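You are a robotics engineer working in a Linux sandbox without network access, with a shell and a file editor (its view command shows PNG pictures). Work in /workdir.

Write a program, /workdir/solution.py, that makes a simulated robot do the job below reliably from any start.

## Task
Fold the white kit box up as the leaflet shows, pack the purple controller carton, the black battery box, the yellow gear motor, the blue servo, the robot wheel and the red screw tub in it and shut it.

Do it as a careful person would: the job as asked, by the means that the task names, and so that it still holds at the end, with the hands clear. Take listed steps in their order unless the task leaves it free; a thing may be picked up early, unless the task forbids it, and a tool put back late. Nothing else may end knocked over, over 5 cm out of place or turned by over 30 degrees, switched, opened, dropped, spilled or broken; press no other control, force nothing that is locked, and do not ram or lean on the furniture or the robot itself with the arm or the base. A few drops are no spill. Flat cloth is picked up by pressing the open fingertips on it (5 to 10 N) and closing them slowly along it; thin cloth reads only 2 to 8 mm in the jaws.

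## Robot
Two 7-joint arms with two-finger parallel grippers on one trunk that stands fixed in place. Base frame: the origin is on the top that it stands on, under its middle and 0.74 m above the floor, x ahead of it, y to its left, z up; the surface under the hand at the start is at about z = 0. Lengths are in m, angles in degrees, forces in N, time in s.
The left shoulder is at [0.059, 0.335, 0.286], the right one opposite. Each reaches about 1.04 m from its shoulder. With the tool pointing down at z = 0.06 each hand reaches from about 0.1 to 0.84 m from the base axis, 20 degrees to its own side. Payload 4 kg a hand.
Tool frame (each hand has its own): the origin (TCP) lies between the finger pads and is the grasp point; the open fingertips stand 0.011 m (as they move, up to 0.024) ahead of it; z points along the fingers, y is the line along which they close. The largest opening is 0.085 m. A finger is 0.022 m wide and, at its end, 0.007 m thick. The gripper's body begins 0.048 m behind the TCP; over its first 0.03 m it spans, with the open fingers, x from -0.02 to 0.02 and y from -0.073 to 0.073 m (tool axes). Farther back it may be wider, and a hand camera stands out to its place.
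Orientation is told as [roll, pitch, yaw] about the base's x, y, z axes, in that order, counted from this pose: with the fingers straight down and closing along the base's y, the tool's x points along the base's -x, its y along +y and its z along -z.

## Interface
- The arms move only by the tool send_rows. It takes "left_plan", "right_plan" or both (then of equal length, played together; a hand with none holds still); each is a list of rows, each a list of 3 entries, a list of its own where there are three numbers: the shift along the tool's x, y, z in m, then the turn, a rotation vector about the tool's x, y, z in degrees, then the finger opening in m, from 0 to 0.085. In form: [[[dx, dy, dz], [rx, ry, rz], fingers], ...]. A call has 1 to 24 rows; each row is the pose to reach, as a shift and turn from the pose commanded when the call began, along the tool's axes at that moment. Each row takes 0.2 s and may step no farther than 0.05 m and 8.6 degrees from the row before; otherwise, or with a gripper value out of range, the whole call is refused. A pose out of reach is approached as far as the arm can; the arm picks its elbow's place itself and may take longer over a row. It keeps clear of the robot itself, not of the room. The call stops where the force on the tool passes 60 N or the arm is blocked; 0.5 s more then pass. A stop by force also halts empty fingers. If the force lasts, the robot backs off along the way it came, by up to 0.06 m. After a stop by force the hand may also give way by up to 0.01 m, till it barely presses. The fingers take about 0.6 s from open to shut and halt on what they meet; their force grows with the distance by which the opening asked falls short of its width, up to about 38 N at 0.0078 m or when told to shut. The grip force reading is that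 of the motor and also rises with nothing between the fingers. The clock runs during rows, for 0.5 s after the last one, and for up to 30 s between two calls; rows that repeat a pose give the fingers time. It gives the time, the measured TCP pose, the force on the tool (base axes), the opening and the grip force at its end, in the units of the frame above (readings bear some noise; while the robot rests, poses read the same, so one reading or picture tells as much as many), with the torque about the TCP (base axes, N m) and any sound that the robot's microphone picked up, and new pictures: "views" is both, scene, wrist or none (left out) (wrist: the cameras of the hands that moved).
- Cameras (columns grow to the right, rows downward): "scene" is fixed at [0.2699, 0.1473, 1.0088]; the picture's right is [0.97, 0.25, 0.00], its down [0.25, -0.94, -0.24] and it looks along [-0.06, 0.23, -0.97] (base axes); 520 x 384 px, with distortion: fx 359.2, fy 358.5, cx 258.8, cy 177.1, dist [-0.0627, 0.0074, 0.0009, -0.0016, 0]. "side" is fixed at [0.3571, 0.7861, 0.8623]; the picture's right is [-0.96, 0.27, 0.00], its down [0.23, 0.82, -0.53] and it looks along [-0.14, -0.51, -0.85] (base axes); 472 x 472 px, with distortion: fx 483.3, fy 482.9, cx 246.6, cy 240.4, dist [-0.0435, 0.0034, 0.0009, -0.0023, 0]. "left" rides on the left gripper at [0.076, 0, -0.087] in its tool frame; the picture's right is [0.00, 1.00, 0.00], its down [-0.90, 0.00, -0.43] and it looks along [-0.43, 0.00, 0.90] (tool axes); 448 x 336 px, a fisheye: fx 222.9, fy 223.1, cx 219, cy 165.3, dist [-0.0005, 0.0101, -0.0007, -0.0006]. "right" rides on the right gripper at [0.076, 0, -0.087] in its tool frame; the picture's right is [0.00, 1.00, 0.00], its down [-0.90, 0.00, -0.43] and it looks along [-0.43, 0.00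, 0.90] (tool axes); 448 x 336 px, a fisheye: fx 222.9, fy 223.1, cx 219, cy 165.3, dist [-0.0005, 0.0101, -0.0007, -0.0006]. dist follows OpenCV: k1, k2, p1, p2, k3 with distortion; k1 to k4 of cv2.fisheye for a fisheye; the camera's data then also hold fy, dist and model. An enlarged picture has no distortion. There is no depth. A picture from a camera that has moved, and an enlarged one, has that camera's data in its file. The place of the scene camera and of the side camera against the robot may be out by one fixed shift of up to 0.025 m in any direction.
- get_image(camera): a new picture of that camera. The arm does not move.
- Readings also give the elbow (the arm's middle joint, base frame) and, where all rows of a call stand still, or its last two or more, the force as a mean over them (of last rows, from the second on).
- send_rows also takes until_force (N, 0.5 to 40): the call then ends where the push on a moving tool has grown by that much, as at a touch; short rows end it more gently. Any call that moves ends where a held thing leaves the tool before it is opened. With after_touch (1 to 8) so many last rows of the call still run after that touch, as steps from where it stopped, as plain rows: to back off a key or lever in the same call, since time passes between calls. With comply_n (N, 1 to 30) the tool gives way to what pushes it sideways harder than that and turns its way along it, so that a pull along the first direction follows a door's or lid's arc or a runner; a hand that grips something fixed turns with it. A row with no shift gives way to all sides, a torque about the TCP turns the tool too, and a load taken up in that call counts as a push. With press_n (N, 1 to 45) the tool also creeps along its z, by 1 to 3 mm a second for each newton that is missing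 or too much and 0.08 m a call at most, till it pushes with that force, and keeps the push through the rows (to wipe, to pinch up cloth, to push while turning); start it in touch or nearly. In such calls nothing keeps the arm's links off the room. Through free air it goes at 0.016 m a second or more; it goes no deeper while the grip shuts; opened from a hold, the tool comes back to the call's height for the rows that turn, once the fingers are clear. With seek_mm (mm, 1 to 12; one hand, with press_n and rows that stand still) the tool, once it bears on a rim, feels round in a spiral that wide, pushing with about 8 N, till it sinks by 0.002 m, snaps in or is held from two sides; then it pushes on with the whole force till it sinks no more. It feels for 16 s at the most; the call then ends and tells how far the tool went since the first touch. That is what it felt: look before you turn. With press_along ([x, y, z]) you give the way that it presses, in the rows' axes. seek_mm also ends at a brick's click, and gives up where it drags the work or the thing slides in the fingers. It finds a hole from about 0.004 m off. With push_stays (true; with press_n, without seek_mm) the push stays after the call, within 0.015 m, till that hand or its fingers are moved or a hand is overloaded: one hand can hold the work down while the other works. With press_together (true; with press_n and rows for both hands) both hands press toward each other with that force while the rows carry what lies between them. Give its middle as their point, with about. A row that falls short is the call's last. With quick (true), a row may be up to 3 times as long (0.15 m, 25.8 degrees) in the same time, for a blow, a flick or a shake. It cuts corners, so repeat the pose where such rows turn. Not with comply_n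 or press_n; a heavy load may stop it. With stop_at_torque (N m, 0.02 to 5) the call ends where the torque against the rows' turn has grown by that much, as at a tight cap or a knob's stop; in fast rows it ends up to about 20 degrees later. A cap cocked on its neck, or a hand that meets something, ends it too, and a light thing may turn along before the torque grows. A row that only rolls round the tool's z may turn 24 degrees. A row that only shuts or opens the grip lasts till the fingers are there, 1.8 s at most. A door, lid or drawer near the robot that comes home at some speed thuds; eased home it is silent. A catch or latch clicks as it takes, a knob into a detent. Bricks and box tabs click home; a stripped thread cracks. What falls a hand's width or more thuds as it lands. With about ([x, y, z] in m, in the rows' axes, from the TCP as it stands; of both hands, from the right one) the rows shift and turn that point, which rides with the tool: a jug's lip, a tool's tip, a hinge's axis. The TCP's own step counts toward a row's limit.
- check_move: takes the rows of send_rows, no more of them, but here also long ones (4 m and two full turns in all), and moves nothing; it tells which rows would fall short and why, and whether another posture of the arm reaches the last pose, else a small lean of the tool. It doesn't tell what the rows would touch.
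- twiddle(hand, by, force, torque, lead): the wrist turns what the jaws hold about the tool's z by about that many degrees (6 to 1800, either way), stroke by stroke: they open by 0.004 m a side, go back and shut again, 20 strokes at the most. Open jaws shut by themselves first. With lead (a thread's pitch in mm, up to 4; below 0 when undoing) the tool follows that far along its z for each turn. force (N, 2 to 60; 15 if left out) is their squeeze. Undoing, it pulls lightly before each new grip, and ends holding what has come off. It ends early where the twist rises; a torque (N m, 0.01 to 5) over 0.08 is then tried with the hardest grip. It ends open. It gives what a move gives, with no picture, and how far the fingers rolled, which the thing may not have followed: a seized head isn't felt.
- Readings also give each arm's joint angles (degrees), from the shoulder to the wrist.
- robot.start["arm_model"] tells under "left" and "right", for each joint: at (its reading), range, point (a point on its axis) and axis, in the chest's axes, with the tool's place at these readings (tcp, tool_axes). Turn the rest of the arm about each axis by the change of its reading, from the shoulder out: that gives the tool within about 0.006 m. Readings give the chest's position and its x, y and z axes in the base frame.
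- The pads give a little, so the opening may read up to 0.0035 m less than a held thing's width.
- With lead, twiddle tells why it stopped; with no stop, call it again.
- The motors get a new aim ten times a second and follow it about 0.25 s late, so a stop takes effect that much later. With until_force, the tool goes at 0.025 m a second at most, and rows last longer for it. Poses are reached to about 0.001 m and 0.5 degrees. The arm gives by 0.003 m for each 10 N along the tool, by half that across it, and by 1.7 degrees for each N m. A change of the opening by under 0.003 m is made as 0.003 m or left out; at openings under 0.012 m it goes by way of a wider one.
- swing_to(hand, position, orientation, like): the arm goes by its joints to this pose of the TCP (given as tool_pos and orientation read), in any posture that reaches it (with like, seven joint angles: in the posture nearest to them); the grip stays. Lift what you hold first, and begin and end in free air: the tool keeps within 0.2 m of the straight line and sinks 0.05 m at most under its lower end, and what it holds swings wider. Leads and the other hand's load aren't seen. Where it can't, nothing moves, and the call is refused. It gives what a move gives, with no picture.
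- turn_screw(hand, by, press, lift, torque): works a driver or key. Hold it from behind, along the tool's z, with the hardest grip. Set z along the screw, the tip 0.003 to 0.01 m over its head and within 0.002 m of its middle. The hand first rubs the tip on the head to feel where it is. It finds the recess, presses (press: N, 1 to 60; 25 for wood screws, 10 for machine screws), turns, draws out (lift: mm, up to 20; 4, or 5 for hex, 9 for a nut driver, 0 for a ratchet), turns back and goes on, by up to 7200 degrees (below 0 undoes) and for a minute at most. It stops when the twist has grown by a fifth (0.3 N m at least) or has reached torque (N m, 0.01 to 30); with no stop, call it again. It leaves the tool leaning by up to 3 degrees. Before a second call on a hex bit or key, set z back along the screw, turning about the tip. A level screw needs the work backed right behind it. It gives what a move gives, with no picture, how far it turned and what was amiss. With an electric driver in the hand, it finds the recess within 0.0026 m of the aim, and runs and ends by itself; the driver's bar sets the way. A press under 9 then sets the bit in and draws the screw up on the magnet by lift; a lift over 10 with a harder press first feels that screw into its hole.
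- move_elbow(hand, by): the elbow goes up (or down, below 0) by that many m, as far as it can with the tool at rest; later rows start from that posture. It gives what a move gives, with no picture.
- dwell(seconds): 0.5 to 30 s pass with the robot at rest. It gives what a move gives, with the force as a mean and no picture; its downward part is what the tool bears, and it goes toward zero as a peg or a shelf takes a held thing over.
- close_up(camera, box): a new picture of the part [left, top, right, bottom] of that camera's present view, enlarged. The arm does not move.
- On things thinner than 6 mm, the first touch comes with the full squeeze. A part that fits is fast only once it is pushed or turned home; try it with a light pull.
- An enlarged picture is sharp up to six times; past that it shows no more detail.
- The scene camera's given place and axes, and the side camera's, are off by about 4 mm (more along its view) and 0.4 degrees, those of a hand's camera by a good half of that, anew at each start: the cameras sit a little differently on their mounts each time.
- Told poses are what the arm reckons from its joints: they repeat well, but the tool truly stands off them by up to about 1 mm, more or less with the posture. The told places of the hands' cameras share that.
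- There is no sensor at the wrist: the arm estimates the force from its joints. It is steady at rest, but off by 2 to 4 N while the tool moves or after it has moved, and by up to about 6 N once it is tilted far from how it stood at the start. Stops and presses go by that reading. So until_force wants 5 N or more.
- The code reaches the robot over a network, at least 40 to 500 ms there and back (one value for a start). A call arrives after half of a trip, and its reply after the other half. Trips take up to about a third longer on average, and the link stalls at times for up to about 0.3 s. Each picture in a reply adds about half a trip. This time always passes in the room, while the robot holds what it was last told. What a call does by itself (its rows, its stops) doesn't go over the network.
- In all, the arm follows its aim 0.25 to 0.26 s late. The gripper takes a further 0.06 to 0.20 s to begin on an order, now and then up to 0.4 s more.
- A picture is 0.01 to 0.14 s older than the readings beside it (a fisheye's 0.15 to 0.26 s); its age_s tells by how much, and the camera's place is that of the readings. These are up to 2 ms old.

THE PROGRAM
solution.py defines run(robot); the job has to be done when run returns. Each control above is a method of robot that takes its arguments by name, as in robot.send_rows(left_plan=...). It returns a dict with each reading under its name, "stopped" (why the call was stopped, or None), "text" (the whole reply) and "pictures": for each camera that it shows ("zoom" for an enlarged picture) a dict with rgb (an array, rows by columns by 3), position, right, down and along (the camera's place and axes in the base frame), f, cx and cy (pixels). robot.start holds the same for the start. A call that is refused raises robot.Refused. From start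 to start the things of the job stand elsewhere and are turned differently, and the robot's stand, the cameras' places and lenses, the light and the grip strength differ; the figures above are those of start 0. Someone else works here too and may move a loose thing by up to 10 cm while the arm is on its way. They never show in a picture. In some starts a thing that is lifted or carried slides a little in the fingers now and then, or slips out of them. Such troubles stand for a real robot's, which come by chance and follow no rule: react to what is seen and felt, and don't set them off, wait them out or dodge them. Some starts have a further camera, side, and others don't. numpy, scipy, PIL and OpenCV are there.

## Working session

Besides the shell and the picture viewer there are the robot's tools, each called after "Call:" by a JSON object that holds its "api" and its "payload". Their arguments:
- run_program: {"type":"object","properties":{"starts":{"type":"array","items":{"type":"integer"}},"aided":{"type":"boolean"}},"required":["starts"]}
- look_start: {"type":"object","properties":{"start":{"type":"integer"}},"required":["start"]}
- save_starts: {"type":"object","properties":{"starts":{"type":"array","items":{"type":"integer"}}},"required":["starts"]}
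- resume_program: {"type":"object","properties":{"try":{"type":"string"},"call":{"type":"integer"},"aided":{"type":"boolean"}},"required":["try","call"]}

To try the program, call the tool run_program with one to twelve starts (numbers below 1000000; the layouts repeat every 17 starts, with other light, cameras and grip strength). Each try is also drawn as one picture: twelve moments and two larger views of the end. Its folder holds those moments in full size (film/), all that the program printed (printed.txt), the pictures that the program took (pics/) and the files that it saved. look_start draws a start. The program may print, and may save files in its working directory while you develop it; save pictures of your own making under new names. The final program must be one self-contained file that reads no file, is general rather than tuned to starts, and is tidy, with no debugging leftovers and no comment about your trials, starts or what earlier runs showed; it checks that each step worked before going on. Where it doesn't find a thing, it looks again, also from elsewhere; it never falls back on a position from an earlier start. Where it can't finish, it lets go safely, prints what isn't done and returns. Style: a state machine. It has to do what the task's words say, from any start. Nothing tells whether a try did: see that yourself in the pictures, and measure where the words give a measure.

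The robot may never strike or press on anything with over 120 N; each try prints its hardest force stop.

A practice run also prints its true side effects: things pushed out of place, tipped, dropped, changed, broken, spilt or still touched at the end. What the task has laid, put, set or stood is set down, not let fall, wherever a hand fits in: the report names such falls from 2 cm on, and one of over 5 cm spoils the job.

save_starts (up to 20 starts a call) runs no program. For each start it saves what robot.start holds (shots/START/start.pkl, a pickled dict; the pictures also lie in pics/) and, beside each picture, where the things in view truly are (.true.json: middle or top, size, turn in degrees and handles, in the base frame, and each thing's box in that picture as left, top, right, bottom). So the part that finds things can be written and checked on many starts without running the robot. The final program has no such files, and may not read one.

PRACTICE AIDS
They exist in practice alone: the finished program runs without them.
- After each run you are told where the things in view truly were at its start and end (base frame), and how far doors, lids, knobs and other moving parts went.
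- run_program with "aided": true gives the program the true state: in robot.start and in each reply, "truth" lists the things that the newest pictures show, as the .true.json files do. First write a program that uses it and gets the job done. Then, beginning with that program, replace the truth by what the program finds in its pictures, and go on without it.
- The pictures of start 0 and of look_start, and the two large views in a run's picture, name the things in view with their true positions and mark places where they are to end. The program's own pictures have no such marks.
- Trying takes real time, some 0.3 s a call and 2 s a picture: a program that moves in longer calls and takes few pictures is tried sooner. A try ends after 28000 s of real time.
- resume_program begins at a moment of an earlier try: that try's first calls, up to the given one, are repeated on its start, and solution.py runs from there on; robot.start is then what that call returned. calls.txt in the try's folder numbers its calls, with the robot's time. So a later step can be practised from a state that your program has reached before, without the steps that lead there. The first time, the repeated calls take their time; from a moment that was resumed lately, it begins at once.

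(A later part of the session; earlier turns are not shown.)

```bash
cd /workdir && cat src/50_job.py
```

```text
# ---------------------------------------------------------------- the state machine

MOST_TRIES, MOST_SLIDES, MOST_TROUBLES = 5, 7, 14
CLEAR_VOTE, FOLDED_EAR_WIDTH, LEAST_GRIP = 120, 0.0052, 0.009

# A thing in a hand: the tool's lean, the thing's measures as it is held, and where it was taken.
Grip = collections.namedtuple("Grip", "hand lean kind origin")


def item_block(name, frame):
    kind = KINDS[name]
    half, top = vec(kind.length, kind.width, 0) / 2, kind.height + TRAY_FLOOR
    return Post(*frame.origin[:2], half[0], 0, top) if kind.round else Block(frame, -half, half + Z * top)


class Job:
    """Each state is a method that does its part and returns the next state."""

    def __init__(self, robot):
        self.robot, self.planner = robot, Planner(robot.start)
        self.hands = Hands(robot, self.planner)
        self.eyes, self.placer = Eyes(robot, self.hands), Placer(self.planner)
        self.todo, self.tries = list(itertools.chain(*STAGES)), collections.Counter()
        self.step = self.plan = self.held = self.last_place = self.unchecked = self.pinched = self.overlooked = None
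        self.slides, self.troubles, self.sights, self.stowed = 0, 0, [], set()

    def run(self):
        state = self.survey
        while state:
            try:
                state = state()
            except (Trouble, self.robot.Refused) as trouble:
                print(f"{self.step or 'looking round'}: {trouble}")
                self.troubles += 1
                state = self.recover if self.troubles <= MOST_TROUBLES else None
        print("Not done: " + ", ".join(self.todo) if self.todo else "The box is folded, packed and shut.")

    # ---- what the states share

    @property
    def box(self):
        return self.eyes.tracker.box

    @property
    def folds(self):
        return self.eyes.tracker.folds

    def stages(self):
        return [names for names in ([name for name in stage if name in self.todo] for stage in STAGES) if names]

    def bring(self, choices, frame):
        self.hands.bring(choices, frame, standing_blocks(self.box, self.folds))

    def play(self, choice, *parts, **options):
        """Make a stroke on the box, or some of its parts."""
        self.hands.follow({choice.hand: choice.stroke.placed(self.box).poses(*parts)}, **options)

    def touched(self, shift):
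        self.eyes.tracker.loosen(shift, 2.0)
        self.sights = []

    def go_and_see(self, target, distance, hands=HANDS):
        """Take a hand's camera to a new view of a place; gives the pictures, those of the fixed cameras too."""
        choices = []
        for hand in hands:
            blockers = np.r_[POLE_SPHERES, BASE_SPHERES, np.c_[self.hands.spheres(OTHER[hand])[0], ARM_RADII]]
            earlier = [axes for other, axes in self.sights if other == hand or len(hands) > 1]
            options = viewpoints(target, distance, self.hands.aim[hand].width, earlier, blockers)
            options.avoiding(standing_blocks(self.box, self.folds), allowance=-0.02)
            survey = self.planner.survey(hand, options, Frame(), self.hands.joints())
            gaps = gap_between(survey.spheres, self.hands.spheres(OTHER[hand]), ARM_RADII)[:, 0]
            choices += [choice._replace(price=choice.price + 0.008 * (gap < 0.03)) for choice, gap in zip(survey, gaps)]
        choice = max(choices, key=lambda c: merit(c.room, c.price), default=None)
        if not choice:
            return self.eyes.look(*hands, *self.eyes.fixed)
        self.sights.append((choice.hand, choice.stroke.axes[0]))
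        self.bring([choice], Frame())
        return self.eyes.look(choice.hand, *self.eyes.fixed)

    def see_box(self, *hands):
        """Make sure of the box's place, from where the hands are or else from better places.

        A front wall that is folded in but not locked may spring out again at any time."""
        sprung = None
        if "inner wall" in self.todo and self.tries["inner wall"] >= 1:
            sprung = outcomes("inner wall")[1:3] + [{}]
            self.eyes.expect(sprung, CLEAR_VOTE)
        verdict = self.eyes.follow_box(self.eyes.look(*hands, *self.eyes.fixed[:1]), sprung)
        for attempt in range(4):
            if verdict != "lost" and self.eyes.tracker.doubt() < 0.0022:
                return attempt == 0
            verdict = self.eyes.follow_box(self.go_and_see(self.box.origin, 0.4), sprung, 0.16 + 0.2 * attempt)
        if verdict == "lost":
            raise Trouble("the box is not to be found")
        return False

    def still_there(self, planned, *hands):
        """A last look with the hands in place; true if the plan holds."""
        return self.see_box(*hands) and apart(planned, self.box, FLOOR_CORNERS) < 0.008

    def learn_room(self, views):
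        self.planner.things = self.eyes.obstacles(views)
        self.placer.table, self.placer.tray = self.eyes.table, self.eyes.tray

    # ---- the states

    def survey(self):
        """Find everything, and let each hand's camera see the blank from two sides, which shows how it is mounted."""
        eyes = self.eyes
        views = eyes.look(*eyes.fixed, *HANDS)
        for _ in range(2):
            eyes.find_all(views)
            self.learn_room(views)
            left, right = (self.go_and_see(self.box(Y * 0.06), 0.42, (hand,)) for hand in HANDS)
            views += left[:1] + right
        if eyes.follow_box(left[:1] + right, reach=0.3) != "seen":
            raise Trouble("the blank is not to be found")
        far_end = np.sign((self.box.origin - eyes.tray.origin) @ eyes.table.frame.axes[:, 0])
        views += self.go_and_see(eyes.table.frame(X * far_end * (eyes.table.half[0] - 0.25)), 0.5)
        self.learn_room(views)
        return self.choose

    def choose(self):
        """Take the roomiest step of those that are due, or make room."""
        if self.held:
            return self.stow
        if not self.todo:
            return None
        due = self.stages()[0]
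        self.step = due[0]
        if any(self.tries[name] >= MOST_TRIES for name in due) or self.slides > MOST_SLIDES:
            return self.give_up
        if self.step in KINDS and self.unseen():
            return self.seek
        for name in set(due) & set(KINDS):
            self.placer.pickers[name] = [hand for hand in HANDS if self.pick_plan(name, hand, GRIP_LEANS)]
        if self.step in KINDS and not any(self.placer.pickers[name] for name in due):
            return self.unblock
        plans = {name: self.placer.plan(Step(name, self.folds), self.box, self.hands.joints()) for name in due}
        plans = {name: plan for name, plan in plans.items() if plan and plan[0] > GOOD_MERIT - 0.006 * self.slides}
        if not plans:
            return self.slide
        self.step = max(plans, key=lambda name: plans[name][0] - 0.01 * self.tries[name])
        self.plan = plans[self.step]
        return self.fetch if self.step in KINDS else self.fold

    def slide(self):
        """Move the box over the table: by a standing wall, or while it is flat with a pressing fingertip."""
        self.slides += 1
        planned = self.box
        move = self.placer.move(planned, self.folds, self.stages(), self.hands.joints())
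        if not move:
            self.placer.ease()
            return self.choose
        frames, choice = move
        if apart(frames[-1], self.placer.goal, FLOOR_CORNERS) > 0.01:
            self.slides -= 0.7
        hand, stroke = choice.hand, choice.stroke
        self.bring([choice], planned)
        if not self.still_there(planned, hand):
            return self.choose
        way = stroke.placed(self.box).poses()
        self.touched(0.004)
        if "wall" in stroke.note:
            self.hands.follow({hand: way[1:] + way[-1:] * 2})
            for frame in (frames[1:][i:i + 12] for i in range(0, len(frames) - 1, 12)):
                self.hands.follow({hand: [stroke.placed(f).poses()[-1]._replace(pace=0.015) for f in frame]})
                self.eyes.tracker.put_box(frame[-1], 0.004)
            self.hands.follow({hand: stroke.placed(frames[-1]).poses()[-2::-1]})
        else:
            self.drag(choice, way, frames[-1].origin)
        self.see_box(hand)
        return self.choose

    def drag(self, choice, way, goal):
        """The fingertip slips on the card, so look how far the card has followed and go on, unless the fingers jam."""
        hand, pressing = choice.hand, way[-1]._replace(load=STEADYING_FORCE)
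        left = DRAG_SLIP * np.linalg.norm(goal - self.box.origin)
        self.hands.follow({hand: way[1:-1] + [pressing]})
        for _ in range(3):
            rest = goal - self.box.origin
            length = min(np.linalg.norm(rest), left)
            if length < 0.004:
                break
            pressing, left = pressing._replace(position=pressing.position + unit(rest) * length), left - length
            if not self.hands.follow({hand: [pressing]}, may_stop=True, until_force=JAMMING_FORCE):
                self.planner.shunned[hand].append(choice.joints[0])
                break
            self.eyes.tracker.put_box(Frame(self.box.origin + unit(rest) * length / DRAG_SLIP, self.box.axes), 0.008)
            self.eyes.follow_box(self.eyes.look(hand, *self.eyes.fixed))
        self.hands.shift(hand, Z * (HOVER + 0.005), 0.02)

    def fold(self):
        """One hand presses the card down, where the step needs that, and the other makes the stroke."""
        planned, (_, worker, holder) = self.box, self.plan
        choices = [choice for choice in (worker, holder) if choice]
        self.bring(choices, planned)
        if not self.still_there(planned, *(choice.hand for choice in choices)):
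            self.tries[self.step] += 0.5
            return self.choose
        self.tries[self.step] += 1
        if holder:
            press = holder.stroke.placed(self.box).poses()
            self.hands.follow({holder.hand: press[1:4]})
            self.touched(0.0007)
            verdict = self.eyes.follow_box(self.eyes.look(worker.hand))
            if apart(planned, self.box, FLOOR_CORNERS) > 0.012 or verdict == "lost" and self.tries[self.step] < 2:
                self.hands.follow({holder.hand: press[2::-1]})
                self.touched(0.004)
                self.see_box(*HANDS)
                return self.choose
        self.unchecked, self.pinched, self.hands.clicks = self.step, None, 0
        if self.step in ("inner wall", "lid"):
            return self.shut if self.step == "lid" else self.lock
        if self.step in EARS:
            self.play(worker, "fold")
            self.pinched = self.hands.width(worker.hand)
            self.play(worker, "leave")
        else:
            self.play(worker)
        if holder:
            self.hands.follow({holder.hand: press[-2::-1]})
        return self.check

    def lock(self):
        """While the jaws hold the two walls together, the other hand presses on their top, till both tabs click."""
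        hands, (_, worker, holder) = self.hands, self.plan
        for parts, slack in ((["straddle"], 0.006), (["tuck", "squeeze"], 0.02)):
            self.play(worker, *parts)
            if hands.width(worker.hand) > hands.aim[worker.hand].width + slack:
                raise Trouble("the inner wall has not gone down between the jaws")
        self.play(holder, "cross", "hover")
        for attempt in range(3):
            if attempt:
                self.play(holder, "hover")
                self.play(worker, "release", "squeeze")
            self.play(worker, "ease")
            self.play(holder, "touch")
            self.play(holder, "seat", may_stop=True)
            if hands.clicks >= 2:
                break
        for choice, part in ((worker, "release"), (holder, "touch"), (worker, "leave"), (holder, "leave")):
            self.play(choice, part)
        return self.check

    def shut(self):
        """The front hand lets go of the wall and tucks the flap in, while the rear hand brings the lid down."""
        _, rear, front = self.plan
        for choice, part in ((rear, "lay_over"), (front, "wait"), (rear, "lower"), (front, "push")):
            self.play(choice, part)
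        self.hands.follow({choice.hand: choice.stroke.placed(self.box).poses("guide") for choice in (rear, front)})
        self.play(front, "leave")
        self.play(rear, "press", "leave")
        return self.check

    def check(self):
        """See what the stroke has done to the creases."""
        name, eyes, possible = self.unchecked, self.eyes, outcomes(self.unchecked)
        good = np.array([made(name, {**self.folds, **outcome}) for outcome in possible])
        clicked, verdicts = self.hands.clicks >= 2, set()
        felt = (self.pinched or 0) > FOLDED_EAR_WIDTH if name in EARS else name == "inner wall" and clicked
        self.touched(0.003 if self.plan[2] else 0.008)
        eyes.expect(possible, 1 + 2 * CLEAR_VOTE * felt)
        for attempt in range(4):
            crease = self.box(PANELS[name].crease * (0.5, 0.7, 0))
            views = self.go_and_see(crease, 0.36) if attempt else eyes.look(*HANDS, *eyes.fixed)
            verdict = eyes.follow_box(views, possible, 0.16 + 0.05 * attempt)
            verdicts.add(verdict)
            lead = abs(eyes.votes[good].max() - eyes.votes[~good].max())
            exact = name in EARS + ("inner wall",) or eyes.tracker.doubt(name) < 2.5
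            if verdict != "lost" and lead > CLEAR_VOTE and exact and eyes.tracker.doubt() < 0.0022:
                break
        if "seen" not in verdicts:
            raise Trouble("the box is not to be made out")
        self.unchecked, self.slides = None, 0
        worked = good[eyes.votes.argmax()] if name == "lid" else made(name, self.folds)
        if worked and (name != "inner wall" or clicked or self.tries[name] >= 3):
            self.todo.remove(name)
            eyes.tracker.fasten(LOCKED if name == "inner wall" else {})
        else:
            self.placer.failures[name].append(self.box)
            self.planner.shunned[self.plan[1].hand].append(self.plan[1].joints[0])
            self.hands.set_jaws(self.plan[1].hand, WIDEST)
        return self.choose

    def seek(self):
        """Look for the things that are still to be packed: where they should be, then all over the table.

        One that was set down in the box and is nowhere else is only hidden there."""
        eyes, table = self.eyes, self.eyes.table
        likely = (self.last_place, eyes.tray.origin, self.box.origin)
        places = [(place, 0.3, 0.24) for place in likely if place is not None]
        places += [(table.frame(X * share * table.half[0]), 0.45, 2.0) for share in (0, 0.6, -0.6)]
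        for target, distance, reach in places:
            if self.unseen():
                views = self.go_and_see(target, distance)
                for name in self.unseen():
                    if eyes.find_item(name, views, target, reach):
                        self.take_stock(name)
        for name in self.unseen():
            self.tries[name] += 2
            if name in self.stowed:
                self.stowed.remove(name)
                self.todo.remove(name)
        return self.choose if set(self.todo) & set(KINDS) else self.count

    def unseen(self):
        return [name for name in KINDS if name in self.todo and name not in self.eyes.items]

    def other_things(self, name):
        packed = {other: self.box @ slot_of(KINDS[other]) for other in KINDS if other not in self.todo}
        return [item_block(other, frame) for other, frame in {**self.eyes.items, **packed}.items() if other != name]

    def pick_plan(self, name, hand, leans, by_its_ends=False):
        item, options = self.eyes.items[name], pick_strokes(KINDS[name], leans, by_its_ends)
        obstacles = self.other_things(name) + standing_blocks(self.box, self.folds)
        gaps = clearance(obstacles, item(options.spheres), HAND_RADII).min(1)
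        options.room = np.minimum(options.room, 2 * gaps + 0.012)
        return self.planner.without("tray").alone(options, item, self.hands.joints(), (hand,))

    def place_plan(self, grip, joints):
        options = stowing_strokes(grip.kind, (grip.lean,), self.folds)
        return self.planner.alone(options, self.box, {grip.hand: joints}, (grip.hand,))

    def fetch(self):
        """Take the next thing up, in a way in which it can be put into the box."""
        pairs = []
        for hand, lean in itertools.product(self.placer.pickers[self.step], GRIP_LEANS):
            pick = self.pick_plan(self.step, hand, (lean,))
            place = pick and self.place_plan(Grip(hand, lean, KINDS[self.step], None), pick.joints[-1])
            if place:
                pairs.append((merit(min(pick.room, place.room), pick.price + place.price), pick))
        if not pairs:
            return self.slide
        return self.stow if self.take(max(pairs, key=lambda pair: pair[0])[1]) else self.choose

    def unblock(self):
        """No finger gets down beside the things that are left: take one by its ends and set it apart."""
        for name, hand in itertools.product(self.stages()[0], HANDS):
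            pick = self.pick_plan(name, hand, GRIP_LEANS, by_its_ends=True)
            if pick:
                self.step = name
                return self.put_back if self.take(pick) else self.choose
        self.tries[self.step] += 1
        del self.eyes.items[self.step]
        return self.slide

    def take(self, pick):
        """Take a thing up, with a look from above and one from close by, since it may be moved; true if it is held."""
        name, eyes, hands, hand = self.step, self.eyes, self.hands, pick.hand
        kind, planned = KINDS[name], eyes.items.pop(name)
        self.last_place = planned.origin
        self.tries[name] += 0.5
        self.bring([pick], planned)
        seen = eyes.find_item(name, eyes.look(hand), planned.origin, 0.14)
        if not seen and self.overlooked != name:
            self.overlooked = name
            return False
        found, self.overlooked = eyes.items.setdefault(name, planned), None
        item = Frame(found.origin, planned.axes @ turn(Z, 0.0 if kind.round else wrap(found.yaw - planned.yaw, 180)))
        if apart(planned, item, np.r_[[X, -X]] * kind.length / 2) > min(0.6 * pick.room, 0.02):
            return False
        way = pick.stroke.placed(item).poses()
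        hands.follow({hand: way[:2]})
        eyes.find_item(name, eyes.look(hand), item.origin, 0.14)
        moved = np.linalg.norm(eyes.items.pop(name).origin - item.origin) > 0.008 and self.tries[name] < 2.5
        if not moved and hands.feel_down(hand, way[2]) < 0.006:
            hands.follow({hand: way[3:]})
            hands.set_jaws(hand, 0.0)
            if LEAST_GRIP < hands.width(hand) < way[2].width - 0.002:
                facing = Frame(item.origin, turn(Z, pick.stroke.note["yaw"]) @ item.axes)
                self.held = Grip(hand, pick.stroke.note["lean"], kind._replace(width=hands.width(hand)), facing)
                hands.shift(hand, Z * HOVER, 0.02)
                return True
        hands.set_jaws(hand, way[0].width)
        hands.follow({hand: way[:1]})
        return False

    def holding(self):
        """Whether the thing is still between the fingers; if not, it should lie about under them."""
        hand = self.held.hand
        self.last_place = self.hands.pose(hand).position * (1, 1, 0)
        if self.hands.width(hand) < LEAST_GRIP:
            self.held = None
        return bool(self.held)

    def set_down(self, way):
        """Lower the held thing till it stands and let it go; False, with it still held, if it met something high up."""
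        hand, hands = self.held.hand, self.hands
        hands.follow({hand: way[:2]})
        stands = hands.feel_down(hand, way[2]) < 0.028 and self.holding()
        if stands:
            self.held = None
            hands.set_jaws(hand, hands.width(hand) + 0.008)
        hands.follow({hand: [way[-1]._replace(width=hands.aim[hand].width)]})
        return stands

    def stow(self):
        """Set the held thing down in its place in the box, and see that it stands there."""
        name, planned, grip = self.step, self.box, self.held
        if not self.holding():
            return self.choose
        place = self.place_plan(grip, self.hands.joints()[grip.hand])
        if not place or self.tries[name] > MOST_TRIES:
            return self.put_back
        self.bring([place], planned)
        if not self.holding() or not self.still_there(planned, grip.hand):
            return self.choose
        done = self.set_down(place.stroke.placed(self.box).poses())
        self.touched(0.0007 if done else 0.004)
        if not done:
            self.tries[name] += 1
            return self.choose
        self.eyes.items[name], self.slides = self.box @ slot_of(grip.kind), 0
        self.eyes.find_item(name, self.eyes.look(grip.hand), self.last_place, 0.12)
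        self.take_stock(name)
        return self.choose if set(self.todo) & set(KINDS) else self.count

    def take_stock(self, name):
        self.stowed.discard(name)
        if self.packed(name):
            self.stowed.add(name)
            self.todo.remove(name)

    def inside(self, name):
        return (np.abs(self.box.local(self.eyes.items[name].origin)[:2]) < (HALF_X - 0.01, HALF_Y - 0.01)).all()

    def packed(self, name):
        """Whether a thing lies in the box, and either in its own place or where it is better left."""
        kind, item = KINDS[name], self.eyes.items[name]
        if not self.inside(name):
            return False
        askew = not kind.round and abs(wrap(item.yaw - self.box.yaw - 90, 180)) > 20
        placed = not askew and np.linalg.norm(item.origin - self.box((*kind.slot, 0))) < 0.01
        return placed or self.tries[name] > 1.5 or not any(self.pick_plan(name, hand, GRIP_LEANS) for hand in HANDS)

    def put_back(self):
        """Set the held thing down where the tray has most room."""
        grip, others = self.held, self.other_things(self.step)
        spots = self.eyes.tray([(x, y, 0) for x in np.linspace(-0.05, 0.05, 5) for y in np.linspace(-0.08, 0.08, 7)])
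        room = np.minimum(clearance(others, spots[:, None]), 0.06)
        room -= 0.05 * np.linalg.norm(spots - grip.origin.origin, axis=1)
        options = place_strokes(grip.kind, (grip.lean,), Frame(Z * TRAY_FLOOR))
        for spot in [*spots[np.argsort(-room)[:4]], grip.origin.origin]:
            frame = Frame(spot, grip.origin.axes)
            choice = self.planner.without("tray").alone(options, frame, self.hands.joints(), (grip.hand,))
            if choice:
                self.bring([choice], frame)
                if self.set_down(choice.stroke.placed(frame).poses()) or not self.held:
                    return self.choose
        raise Trouble("there is no place to set the thing down")

    def count(self):
        """See all six things in the box before it is shut."""
        missing = [name for name in KINDS if name in self.stowed]
        for _ in range(3):
            if missing:
                views = self.go_and_see(self.box.origin, 0.3)
                self.eyes.follow_box(views)
                missing = [name for name in missing
                           if not (self.eyes.find_item(name, views[:1], self.box.origin, 0.11) and self.inside(name))]
        for name in missing:
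            self.eyes.items.pop(name, None)
            self.tries[name] += 1
        self.todo += missing
        return self.choose

    def recover(self):
        """Let go of the card, lift the hands clear and see how things stand."""
        if self.troubles == MOST_TROUBLES:
            return self.give_up
        self.lift_hands()
        if not self.step:
            return self.survey
        if self.unchecked:
            return self.check
        self.touched(0.004)
        self.see_box(*HANDS)
        return self.choose

    def lift_hands(self):
        """The hand that holds the card down goes last; one that is hemmed in tries again, edging to its own side."""
        waiting = sorted(HANDS, key=lambda hand: self.hands.push(hand)[2], reverse=True)
        for edging in (0.0, 0.0, 0.1):
            for hand in list(waiting):
                with contextlib.suppress(Trouble, self.robot.Refused):
                    self.lift(hand, Y * edging * ARM_FOOT[hand][1])
                    waiting.remove(hand)

    def lift(self, hand, aside):
        """Open the jaws a little, unless they hold a thing to pack, and draw the hand off the card."""
        hands, aim = self.hands, self.hands.aim[hand]
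        if not (self.held and self.held.hand == hand):
            hands.set_jaws(hand, min(hands.width(hand) + 0.02, WIDEST))
        if aim.position[2] < HOVER + 0.04:
            way = 2 * Z - aim.axes[:, 2]
            hands.shift(hand, way / way[2] * (HOVER + 0.05 - aim.position[2]) + aside, EASY, may_stop=True)
        elif clearance(standing_blocks(self.box, {**self.folds, "back wall": 60}), aim.position[None]) < 0.1:
            hands.shift(hand, aside - 0.04 * aim.axes[:, 2], EASY, may_stop=True)

    def give_up(self):
        """Set down what is held, right where it is, and lift the hands clear."""
        if self.held:
            hand, aim, self.held = self.held.hand, self.hands.aim[self.held.hand], None
            with contextlib.suppress(Trouble, self.robot.Refused):
                self.hands.feel_down(hand, aim._replace(position=aim.position * (1, 1, 0) + Z * 0.025, pace=0.02))
        self.lift_hands()
        return None


def run(robot):
    Job(robot).run()
```

```bash
cd /workdir && cat src/30_strokes.py
```

```text
# ---------------------------------------------------------------- strokes, in the box's frame

HOVER, LEANS = 0.10, (0, -12, 12, -24, 24, -35, 35)
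EDGE_BITE = 0.005
STEADYING_FORCE, HOLDING_FORCE, SEATING_FORCE = 15, 24, 38
CURLED_OVER = 72
LID_PRESS, PROP = 0.062, vec(0.0752, 0.039)
FURTHEST = {"side": 182, "wing": 182, "flap": 132}


def tool_axes(along, x_axis):
    """Tool axes with the fingers pointing along one way and the camera's side as near as may be to another."""
    along = unit(np.asarray(along, float))
    x_axis = unit(x_axis - along * (x_axis @ along))
    return np.c_[x_axis, np.cross(along, x_axis), along]


def corner_drop(axes):
    """How far the lowest corner of the shut fingertips lies under their middle."""
    return FINGER_HALF_WIDTH * abs(axes[2, 0]) + FINGER_THICKNESS * abs(axes[2, 1])


def lean_price(degrees, free=45.0):
    return 0.012 * (degrees / free) ** 2


def leaning_tools(leans, bearings=8, rolls=4):
    """Tool axes that lean from the upright by these angles, to all sides and with several rolls."""
    for lean in leans:
        for bearing in np.arange(bearings if lean else 1) * 360 / bearings:
            count = rolls if lean else 2 * rolls
            for roll in np.arange(count) * 360 / count:
                yield lean, turn(Z, bearing) @ turn(X, lean) @ turn(Z, roll) @ TOOL_DOWN


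def pressing_rows(touch, axes, force):
    return [(*(touch + unit(Z - axes[:, 2]) * HOVER), 0, FAST), (*(touch + 0.008 * Z), 0, FAST), (*touch, 0, SLOW),
            (*touch, 0, 0.008, force)]


def flat_press(x, y, axes):
    return pressing_rows(vec(x, y, CARD + corner_drop(axes)), axes, HOLDING_FORCE)


def wall_press(x, axes):
    """The middle of the fingers' ends bears on the top of the front wall."""
    slopes = np.abs(axes[:2, 2] / axes[2, 2])
    return pressing_rows(vec(x, -0.0725, HEIGHT + slopes @ (0.007, 0.003)), axes, STEADYING_FORCE)


def holds(spots, obstacles):
    """Ways to press the card down at one of these spots (x, y, price)."""
    return Options([Stroke(flat_press(x, y, axes), axes, price + lean_price(lean, 80))
                    for lean, axes in leaning_tools((0, 15, 30, 45)) for x, y, price in spots]).avoiding(obstacles)


def swept_blocks(folds, changes):
    """The standing panels before, during and after a fold."""
    blocks = standing_blocks(Frame(), folds)
    for change in changes:
        moving = [name for name in PANELS if carried_by(name, change)]
        blocks += standing_blocks(Frame(), {**folds, **change}, but=set(PANELS) - set(moving), lowest=0)
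    return blocks


def edge_strokes(hinge, way, spots):
    """The shut fingers' narrow side leads along a way (outward, up, pace) across a crease."""
    strokes = []
    for (along, price), lean, facing in itertools.product(spots, LEANS, (1, -1)):
        axes = turn(X, lean) @ tool_axes(-Z, facing * X)
        rows = [(out + FINGER_HALF_WIDTH, along, up + corner_drop(axes), 0, pace) for out, up, pace in way]
        strokes.append(Stroke(rows, axes, price + lean_price(lean)).placed(hinge))
    return Options(strokes)


def peel_way(length, pivot):
    """Bear on a flat panel's edge, take it up along its arc and let it spring back."""
    clear, radius = pivot + length + 0.009, length - EDGE_BITE
    arc = [(pivot + out, up, 0.007) for out, up in (polar(radius, angle) for angle in (8, 16, 30, 45, 60))]
    return [(clear, HOVER, FAST), (clear, 0.01, FAST), (clear, -0.002, SLOW), (pivot + radius, -0.0015, SLOW),
            *arc, (clear, arc[-1][1] - 0.006, EASY), (clear, 0.01, FAST)]


def flatten_strokes(name, folds):
    """Take a flat panel up and lay it over, so that it springs back to nearly upright."""
    panel, furthest = PANELS[name], FURTHEST[name.split()[-1]]
    way, radius = peel_way(panel.length, 0), panel.length - 0.014
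    way.append((panel.length - 0.002, 0.003, EASY))
    for angle in np.linspace(30, furthest, 9):
        out, up = polar(radius, angle)
        way.append((out, up + 2 * CARD * max(angle - 90, 0) / 90, 0.007))
    way += way[-1:] * 4 + [(way[-1][0], 0.06, EASY), (way[-1][0], HOVER, FAST)]
    reach = {"wing": 0.02, "side": 0.03, "flap": 0.055}[name.split()[-1]]
    spots = [(along, 0.05 * abs(along)) for along in np.linspace(-reach, reach, 5)]
    moving = [other for other in PANELS if carried_by(other, [name])]
    flat = {**folds, **{other: 172 if other == name else -85 for other in moving}}
    return edge_strokes(panel.hinge, way, spots).avoiding(standing_blocks(Frame(), flat, but=[name]))


def curl_strokes(folds):
    """Take the inner wall up and push it on till the front wall stands and the inner wall lies over the box."""
    wall, inner = PANELS["front wall"], PANELS["inner wall"]
    way = peel_way(inner.length + 0.002, wall.length + 0.0028)
    way += [(0.11, 0.002, EASY), (0.105, 0.007, SLOW), (0.098, 0.02, SLOW), (0.085, 0.028, SLOW), (0.07, 0.033, SLOW),
            (0.05, 0.045, SLOW), (0.025, 0.062, SLOW), (-0.007, 0.068, SLOW), (-0.028, 0.06, SLOW),
            (-0.02, 0.125, EASY)]
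    spots = [(along, 0.05 * abs(along)) for along in (0, -0.022, 0.022)]
    moving = [other for other in PANELS if carried_by(other, ["front wall"])]
    return edge_strokes(wall.hinge, way, spots).avoiding(standing_blocks(Frame(), folds, but=moving))


def ear_strokes(side, end, folds):
    """The outer finger takes an ear round its crease, the inner one takes over and shuts it against the side.

    The push is low and rising, or the ear's tip would dig into the card under it. The way is that of the inner
    finger's pad, from the side's corner: outward, ahead, up, the opening and the pace."""
    out, ahead = (-X if side == "left" else X), (-Y if end == "front" else Y)
    corner = out * (HALF_X - CARD / 2) + ahead * 0.0722
    way, parts = in_parts(
        fold=[(-0.012, 0.024, HOVER, 0.067, FAST), (-0.012, 0.024, 0.016, 0.067, 0.025),
              (-0.05, 0.028, 0.017, 0.06, EASY), (-0.072, 0.031, 0.022, 0.06, SLOW),
              (-0.08, 0.022, 0.026, 0.05, SLOW), (-0.078, -0.004, 0.03, 0.04, SLOW),
              (-0.05, -0.004, 0.03, 0.012, 0.008), (-0.042, 0.005, 0.031, 0.012, SLOW),
              (-0.038, 0.005, 0.031, 0.066, EASY), (-0.036, -0.033, 0.028, 0.064, 0.007),
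              (-0.024, -0.033, 0.026, 0.03, 0.007), (-0.012, -0.033, 0.026, 0.016, CREEP),
              *[(-0.004, -0.033, 0.026, 0.004, CREEP)] * 2],
        leave=[(-0.045, -0.033, 0.026, 0.044, 0.008), (-0.045, -0.033, HOVER, 0.044, 0.02)])
    strokes = []
    for lean, tilt, facing in itertools.product((0, -12, 15, 28, 40), (0, -10, 10), (1, -1)):
        axes = tool_axes(-Z - ahead * np.tan(np.radians(lean)) - out * np.tan(np.radians(tilt)), facing * ahead)
        back = FINGER_HALF_WIDTH + max(0.0, -0.026 * np.tan(np.radians(lean)))
        rows = [(*(corner + out * (pad + width / 2) + ahead * (lead + back) + Z * up), width, pace)
                for pad, lead, up, width, pace in way]
        strokes.append(Stroke(rows, axes, lean_price(lean, 60 if lean > 0 else 25) + lean_price(tilt, 18), **parts))
    moving = [name for name in PANELS if name in (f"{side} side", f"{side} {end} ear")]
    return Options(strokes).avoiding(standing_blocks(Frame(), folds, but=moving))


def lock_strokes(folds):
    """One finger rolls the inner wall over the ears, the other keeps the front wall up, and the jaws shut the two.

    An open finger curls up when its back is pushed, so the jaws stay shut till the inner wall is nearly level.
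    The way is that of the inner finger's pad: outward, up, the opening, the tool's slant and the pace."""
    if folds.get("wall top", 0) + folds.get("inner wall", 0) < CURLED_OVER:
        straddle = [(0.075, 0.13, 0, 0, FAST), (0.075, 0.068, 0, 0, FAST), (0.03, 0.076, 0, 0, SLOW),
                    (0.003, 0.083, 0, 0, SLOW), (-0.018, 0.076, 0, 0, SLOW), (-0.028, 0.064, 0, 0, SLOW),
                    (-0.028, 0.063, 0.062, 0, SLOW), (-0.032, 0.045, 0.062, 0, SLOW), (-0.032, 0.045, 0.047, 0, CREEP)]
    else:
        straddle = [(-0.024, 0.14, 0.084, 26, FAST), (-0.024, 0.07, 0.084, 26, EASY), (-0.072, 0.082, 0.084, 26, SLOW),
                    (-0.039, 0.066, 0.047, 26, SLOW)]
    way, parts = in_parts(
        straddle=straddle,
        tuck=[(-0.034, 0.044, 0.038, 0, SLOW), (-0.031, 0.023, 0.035, 0, SLOW), (-0.022, 0.013, 0.026, 0, SLOW),
              (-0.015, 0.009, 0.018, 0, CREEP)],
        squeeze=[(-0.002, 0.009, 0, 0, SLOW)] * 4, ease=[(-0.0045, 0.009, 0.005, 0, FAST)],
        release=[(-0.0125, 0.009, 0.02, 0, SLOW)] * 2, leave=[(-0.0125, HOVER, 0.02, 0, 0.02)])
    strokes = []
    for along, lean, facing in itertools.product((0, -0.03, 0.03, -0.06, 0.06), LEANS, (1, -1)):
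        upright = turn(X, lean) @ tool_axes(-Z, facing * Y)
        rows = [(*(vec(pad, along, up + corner_drop(upright)) + turn(Y, slant) @ X * width / 2), width, pace)
                for pad, up, width, slant, pace in way]
        axes = [turn(Y, slant) @ upright for *_, slant, _ in way]
        stroke = Stroke(rows, axes, lean_price(lean, 55) + 0.03 * abs(along), **parts)
        strokes.append(stroke.placed(PANELS["front wall"].hinge))
    moving = [other for other in PANELS if carried_by(other, ["front wall"]) or "front ear" in other]
    return Options(strokes).avoiding(standing_blocks(Frame(), folds, but=moving))


def seating_holds(obstacles):
    """Hold the floor down, then press on the inner edge of the front wall's top, which sends the tabs home."""
    floor_holds, strokes = ((0.015, 0.045, 22, 0), (0.015, 0.045, 22, -14), (0, 0.05, 10, 20), (0.04, 0.035, 15, 0)), []
    for end, lean, slant, roll in itertools.product((1, -1), (0, 15, 30, 42), (-3, -15), range(0, 360, 90)):
        rolled = turn(Z, roll) @ TOOL_DOWN
        top = vec(end * 0.08, -0.072, 0.0546 + corner_drop(turn(Y, lean) @ rolled))
        for x, y, aside, back in floor_holds:
            low = turn(Y, end * min(lean, aside)) @ turn(X, slant - back) @ rolled
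            high = turn(Y, end * lean) @ turn(X, slant) @ rolled
            hold = flat_press(end * x, y, low)
            rows, parts = in_parts(
                hold=hold, cross=hold[1::-1] + [(*(top + 0.04 * Z), 0, 0.025)], hover=[(*(top + 0.006 * Z), 0, EASY)],
                touch=[(*top, 0, SLOW, STEADYING_FORCE)], seat=[(*top, 0, SLOW, SEATING_FORCE)] * 3,
                leave=[(*(top + 0.06 * Z), 0, 0.02)])
            axes = [low] * (len(hold) + 2) + [high] * (len(rows) - len(hold) - 2)
            strokes.append(Stroke(rows, axes, lean_price(lean, 80) + lean_price(slant, 35), **parts))
    return Options(strokes).avoiding(obstacles, keys=slice(2))


def wall_grips(folds):
    """Ways to take hold of a standing wall; the front wall is held gently, or its tabs would work loose."""
    walls = [(name, along) for name in SIDES if folds.get(name, 0) > 60 for along in (0, -0.04, 0.04)]
    walls += [("front wall", along) for along in (0, -0.06, 0.06) if folds.get("inner wall", 0) > 80]
    strokes = []
    for (name, along), lean, facing in itertools.product(walls, (0, -18, 18, -36, 36), (1, -1)):
        out, shut, price = (-0.0024, 0.004, 0.005) if name == "front wall" else (0.0, 0.0, 0.0)
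        rows = [(out, along, HOVER, 0.036, FAST), (out, along, 0.026, 0.036, EASY), (out, along, 0.026, shut, SLOW)]
        axes, price = turn(X, lean) @ tool_axes(-Z, facing * Y), price + lean_price(lean, 70) + 0.05 * abs(along)
        strokes.append(Stroke(rows, axes, price, wall=name).placed(PANELS[name].hinge))
    held = {name for name, _ in walls} | {"inner wall", "wall top"}
    return Options(strokes).avoiding(standing_blocks(Frame(), folds, but=held)) if strokes else None


def on_lid(back_wall, lid, along, above=0.0):
    """The place (y, z) of a point on the lid's outer face, so far from its crease."""
    frame = panel_frames(Frame(), {"back wall": back_wall, "lid": lid})["lid"]
    return frame(PANELS["lid"].crease + vec(0, along, -CARD / 2 - above))[1:]


def raise_strokes():
    """Pinch the tuck flap and take the lid up by it; the tool turns less than the lid, the flap's crease does the rest.

    The way gives the back wall's and the flap's angle, how far the fingertips are up the flap and outside it, the
    opening and the pace."""
    flap, strokes = PANELS["tuck flap"], []
    carry = [(88 * share, 88 - 46 * share) for share in np.linspace(0, 1, 7)] + [(88, 42), (66, 52), (44, 60)]
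    way = [(0, 88, 0.09, 0.014, 0.066, FAST), (0, 88, 0.012, 0.014, 0.066, EASY), (0, 88, 0.013, 0, 0.01, SLOW),
           (0, 88, 0.014, 0, 0, SLOW), *((*angles, 0.014, 0, 0, EASY) for angles in carry),
           (44, 60, 0.014, 0, 0.06, SLOW), (44, 60, 0.075, 0, 0.06, EASY)]
    frames = [panel_frames(Frame(), {"back wall": wall, "tuck flap": tuck})["tuck flap"] for wall, tuck, *_ in way]
    for along, lean, facing in itertools.product((0, -0.035, 0.035), (0, -15, 15, -30, 30), (1, -1)):
        grip = turn(Z, lean) @ tool_axes(-Y, facing * X)
        sunk = FINGER_HALF_WIDTH * abs(grip[1, 0])
        rows = [(*frame(flap.crease + vec(along, up + sunk, -outside)), width, pace)
                for frame, (*_, up, outside, width, pace) in zip(frames, way)]
        strokes.append(Stroke(rows, [frame.axes @ grip for frame in frames], lean_price(lean) + 0.05 * abs(along)))
    return Options(strokes)


def wall_holds(folds):
    """Ways to keep the packed box from sliding and tipping while its lid comes up."""
    lid = standing_blocks(Frame(), {**folds, "back wall": 90, "lid": 10},
                          but=[name for name in PANELS if not carried_by(name, ["lid"])])
    return Options([Stroke(wall_press(x, axes), axes, lean_price(lean, 60) + 0.03 * abs(x))
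                    for lean, axes in leaning_tools((0, 20, 38)) for x in (0, -0.06, 0.06)]).avoiding(lid)


def shut_strokes(folds):
    """The shut fingers lay the lid over from behind. Then they part: the front one presses the lid down and the rear
    one props the back wall, which would fall back as the tuck flap is pushed in.

    The way is that of the front fingertip: its place, the opening, the tool's slant and the pace."""
    back_wall, lid, behind = folds["back wall"], folds.get("lid", 0), vec(*polar(FINGER_THICKNESS, -30))
    if back_wall + lid < 50:
        rest, grasp = np.clip(back_wall + 0.7 * lid, 11, 26), behind + (0.004, 0)
        way = [(on_lid(*angles, PANELS["lid"].length) - polar(0.023, 90 - slant) + grasp, 0, slant, 0.008)
               for *angles, slant in ((rest - 1, 0, 38), (rest + 12, 0, 38), (42, 1, 35), (54, 3, 30))]
        way += [(on_lid(*place) + behind, 0, slant, 0.008)
                for *place, slant in ((70, 7, 0.124, 30), (86, 10, 0.12, 30), (90, 20, 0.095, 35), (90, 33, 0.07, 36))]
        way = [(way[0][0] + (0.036, 0.085), 0, 15, FAST), (way[0][0] + (0.024, 0), 0, 38, 0.015)] + way
    else:
        near = on_lid(back_wall, lid, 0.068, 0.015) + behind
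        way = [(near + (0.06, 0.06), 0, 45, FAST), (near, 0, 45, 0.015)]
    way += [(on_lid(90, 42, LID_PRESS, 0.0015), width, 36, 0.008) for width in (0, 0.083, 0.083)]

    def propped(lid, pace):
        span = PROP - on_lid(90, lid, LID_PRESS)
        return PROP - span, np.linalg.norm(span), np.degrees(np.arctan2(-span[1], span[0])), pace

    way, parts = in_parts(
        lay_over=way, lower=[(on_lid(90, 54, LID_PRESS), 0.083, 36, 0.002), propped(65, 0.002), propped(65, SLOW)],
        guide=[propped(82, 0.0015)], press=[propped(91.5, CREEP), propped(91.5, SLOW)],
        leave=[(propped(91.5, 0)[0] + (0.004, 0.02), 0.08, 13, SLOW), ((0.07, 0.16), 0.08, 20, 0.015),
               ((0.14, 0.22), 0.08, 20, 0.025)])
    strokes = []
    for lean, facing in itertools.product(LEANS, (1, -1)):
        upright = turn(Y, lean) @ tool_axes(-Z, facing * X)
        aside, drop = -FINGER_HALF_WIDTH * np.sign(lean) * np.cos(np.radians(lean)), corner_drop(upright)
        rows = [(aside, *(place + vec(*polar(width / 2, -slant)) + polar(drop, 90 - slant)), width, pace)
                for place, width, slant, pace in way]
        axes = [turn(X, -slant) @ upright for _, _, slant, _ in way]
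        strokes.append(Stroke(rows, axes, lean_price(lean, 55), **parts))
    return Options(strokes)


def tuck_strokes():
    """Steady the box while the lid is laid over; then the fingers' narrow side pushes the tuck flap's edge in and
    guides it down behind the front wall. The way is that of the fingertips' rear edge: y, z and the pace."""
    way = [(-0.125, 0.098, 0.015), (-0.104, 0.09, EASY), (-0.088, 0.074, CREEP), (-0.076, 0.064, CREEP),
           (-0.058, 0.063, CREEP), (-0.0605, 0.063, CREEP), (-0.08, 0.066, CREEP), (-0.125, 0.15, 0.02)]
    strokes = []
    for slant, lean, facing in itertools.product((10, 19), LEANS, (1, -1)):
        upright = turn(Y, lean) @ tool_axes(-Z, facing * Y)
        holding, pushing = turn(X, 33) @ upright, turn(X, slant) @ upright
        middle = vec(0, *polar(-FINGER_HALF_WIDTH, slant)) + Z * (corner_drop(upright) + 0.0002 * (slant - 10))
        hold, tuck = wall_press(0, holding), [(*(middle + (0, y, z)), 0, pace) for y, z, pace in way]
        rows, parts = in_parts(hold=hold, wait=[hold[1][:4] + (SLOW,), tuck[0]], push=tuck[1:5], guide=tuck[5:6],
                               leave=tuck[6:])
        axes = [holding] * (len(hold) + 1) + [pushing] * len(way)
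        strokes.append(Stroke(rows, axes, lean_price(lean, 55) + lean_price(slant, 40), **parts))
    return Options(strokes)


CAMERA_ON_TOOL, CLEAREST_SIGHT = vec(0.076, 0, -0.087), turn(Y, 8)


def viewpoints(target, distance, width, earlier, blockers):
    """Poses from which the hand's camera sees a place, past spheres that might hide it and unlike earlier ones."""
    strokes = []
    for lean, sight in leaning_tools((0, 20, 40), 8, 6):
        axes, camera = sight @ CLEAREST_SIGHT, target - distance * sight[:, 2]
        line = np.linspace(camera, target, 8)
        gap = (np.linalg.norm(line[:, None] - blockers[:, :3], axis=-1) - blockers[:, 3]).min()
        price = 0.004 * lean / 40 + 0.15 * max(0.09 - gap, 0)
        price += sum(0.02 * np.exp(-np.sum((axes - other) ** 2) / 2.5) for other in earlier)
        strokes.append(Stroke([(*(camera + axes @ (Z * tip_ahead(width) - CAMERA_ON_TOOL)), width, FAST)], axes, price))
    return Options(strokes)


# ---------------------------------------------------------------- the things to pack

Kind = collections.namedtuple("Kind", "length width height round slot")
KINDS = {
    "purple controller carton": Kind(0.054, 0.034, 0.018, False, (0.048, -0.025)),
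    "black battery box": Kind(0.052, 0.028, 0.017, False, (-0.048, 0.03)),
    "yellow gear motor": Kind(0.072, 0.022, 0.020, False, (0.003, -0.022)),
    "blue servo": Kind(0.042, 0.034, 0.016, False, (0.052, 0.034)),
    "robot wheel": Kind(0.042, 0.042, 0.018, True, (-0.046, -0.027)),
    "red screw tub": Kind(0.037, 0.037, 0.019, True, (0.0, 0.04)),
}
GRIP_LEANS = (0, -15, 15, -30, 30)
TRAY_FLOOR = 0.004


def item_strokes(leans, turns, rows, price=0.0):
    """Ways down to a thing that lies along x: rows of height, opening and pace."""
    strokes = []
    for lean, yaw in itertools.product(leans, turns):
        axes = turn(Z, yaw) @ turn(Y, lean) @ TOOL_DOWN
        tip = axes[:, 2] * (1, 1, 0) * 0.007 + Z * (0.003 + corner_drop(axes))
        strokes.append(Stroke([(*(tip + Z * up), width, pace) for up, width, pace in rows], axes,
                              price + lean_price(lean), lean=lean, yaw=yaw))
    return strokes


def pick_strokes(kind, leans, by_its_ends):
    turns, strokes = range(90 * by_its_ends, 360, 30 if kind.round else 180), []
    span = kind.length if by_its_ends else kind.width
    for wide, price in ((min(span + 0.024, WIDEST), 0.0), (span + 0.011, 0.008)):
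        rows = [(HOVER, wide, FAST), (0.035, wide, FAST), (0, wide, EASY), (0, span - 0.004, SLOW)]
        strokes += item_strokes(leans, turns, rows, price)
    return Options([stroke.placed(Frame(Z * TRAY_FLOOR)) for stroke in strokes])


def slot_of(kind):
    return Frame((*kind.slot, CARD), turn(Z, 90))


def place_strokes(kind, leans, slot):
    wide = kind.width + 0.008
    rows = [(HOVER, 0, FAST), (0.07, 0, 0.02), (0, 0, 0.02), (0, wide, FAST), (HOVER, wide, 0.02)]
    return Options([stroke.placed(slot) for stroke in item_strokes(leans, (0, 180), rows)])


def stowing_strokes(kind, leans, folds):
    walls = standing_blocks(Frame(), folds)
    return place_strokes(kind, leans, slot_of(kind)).avoiding(walls, allowance=0.022, weight=3)
```

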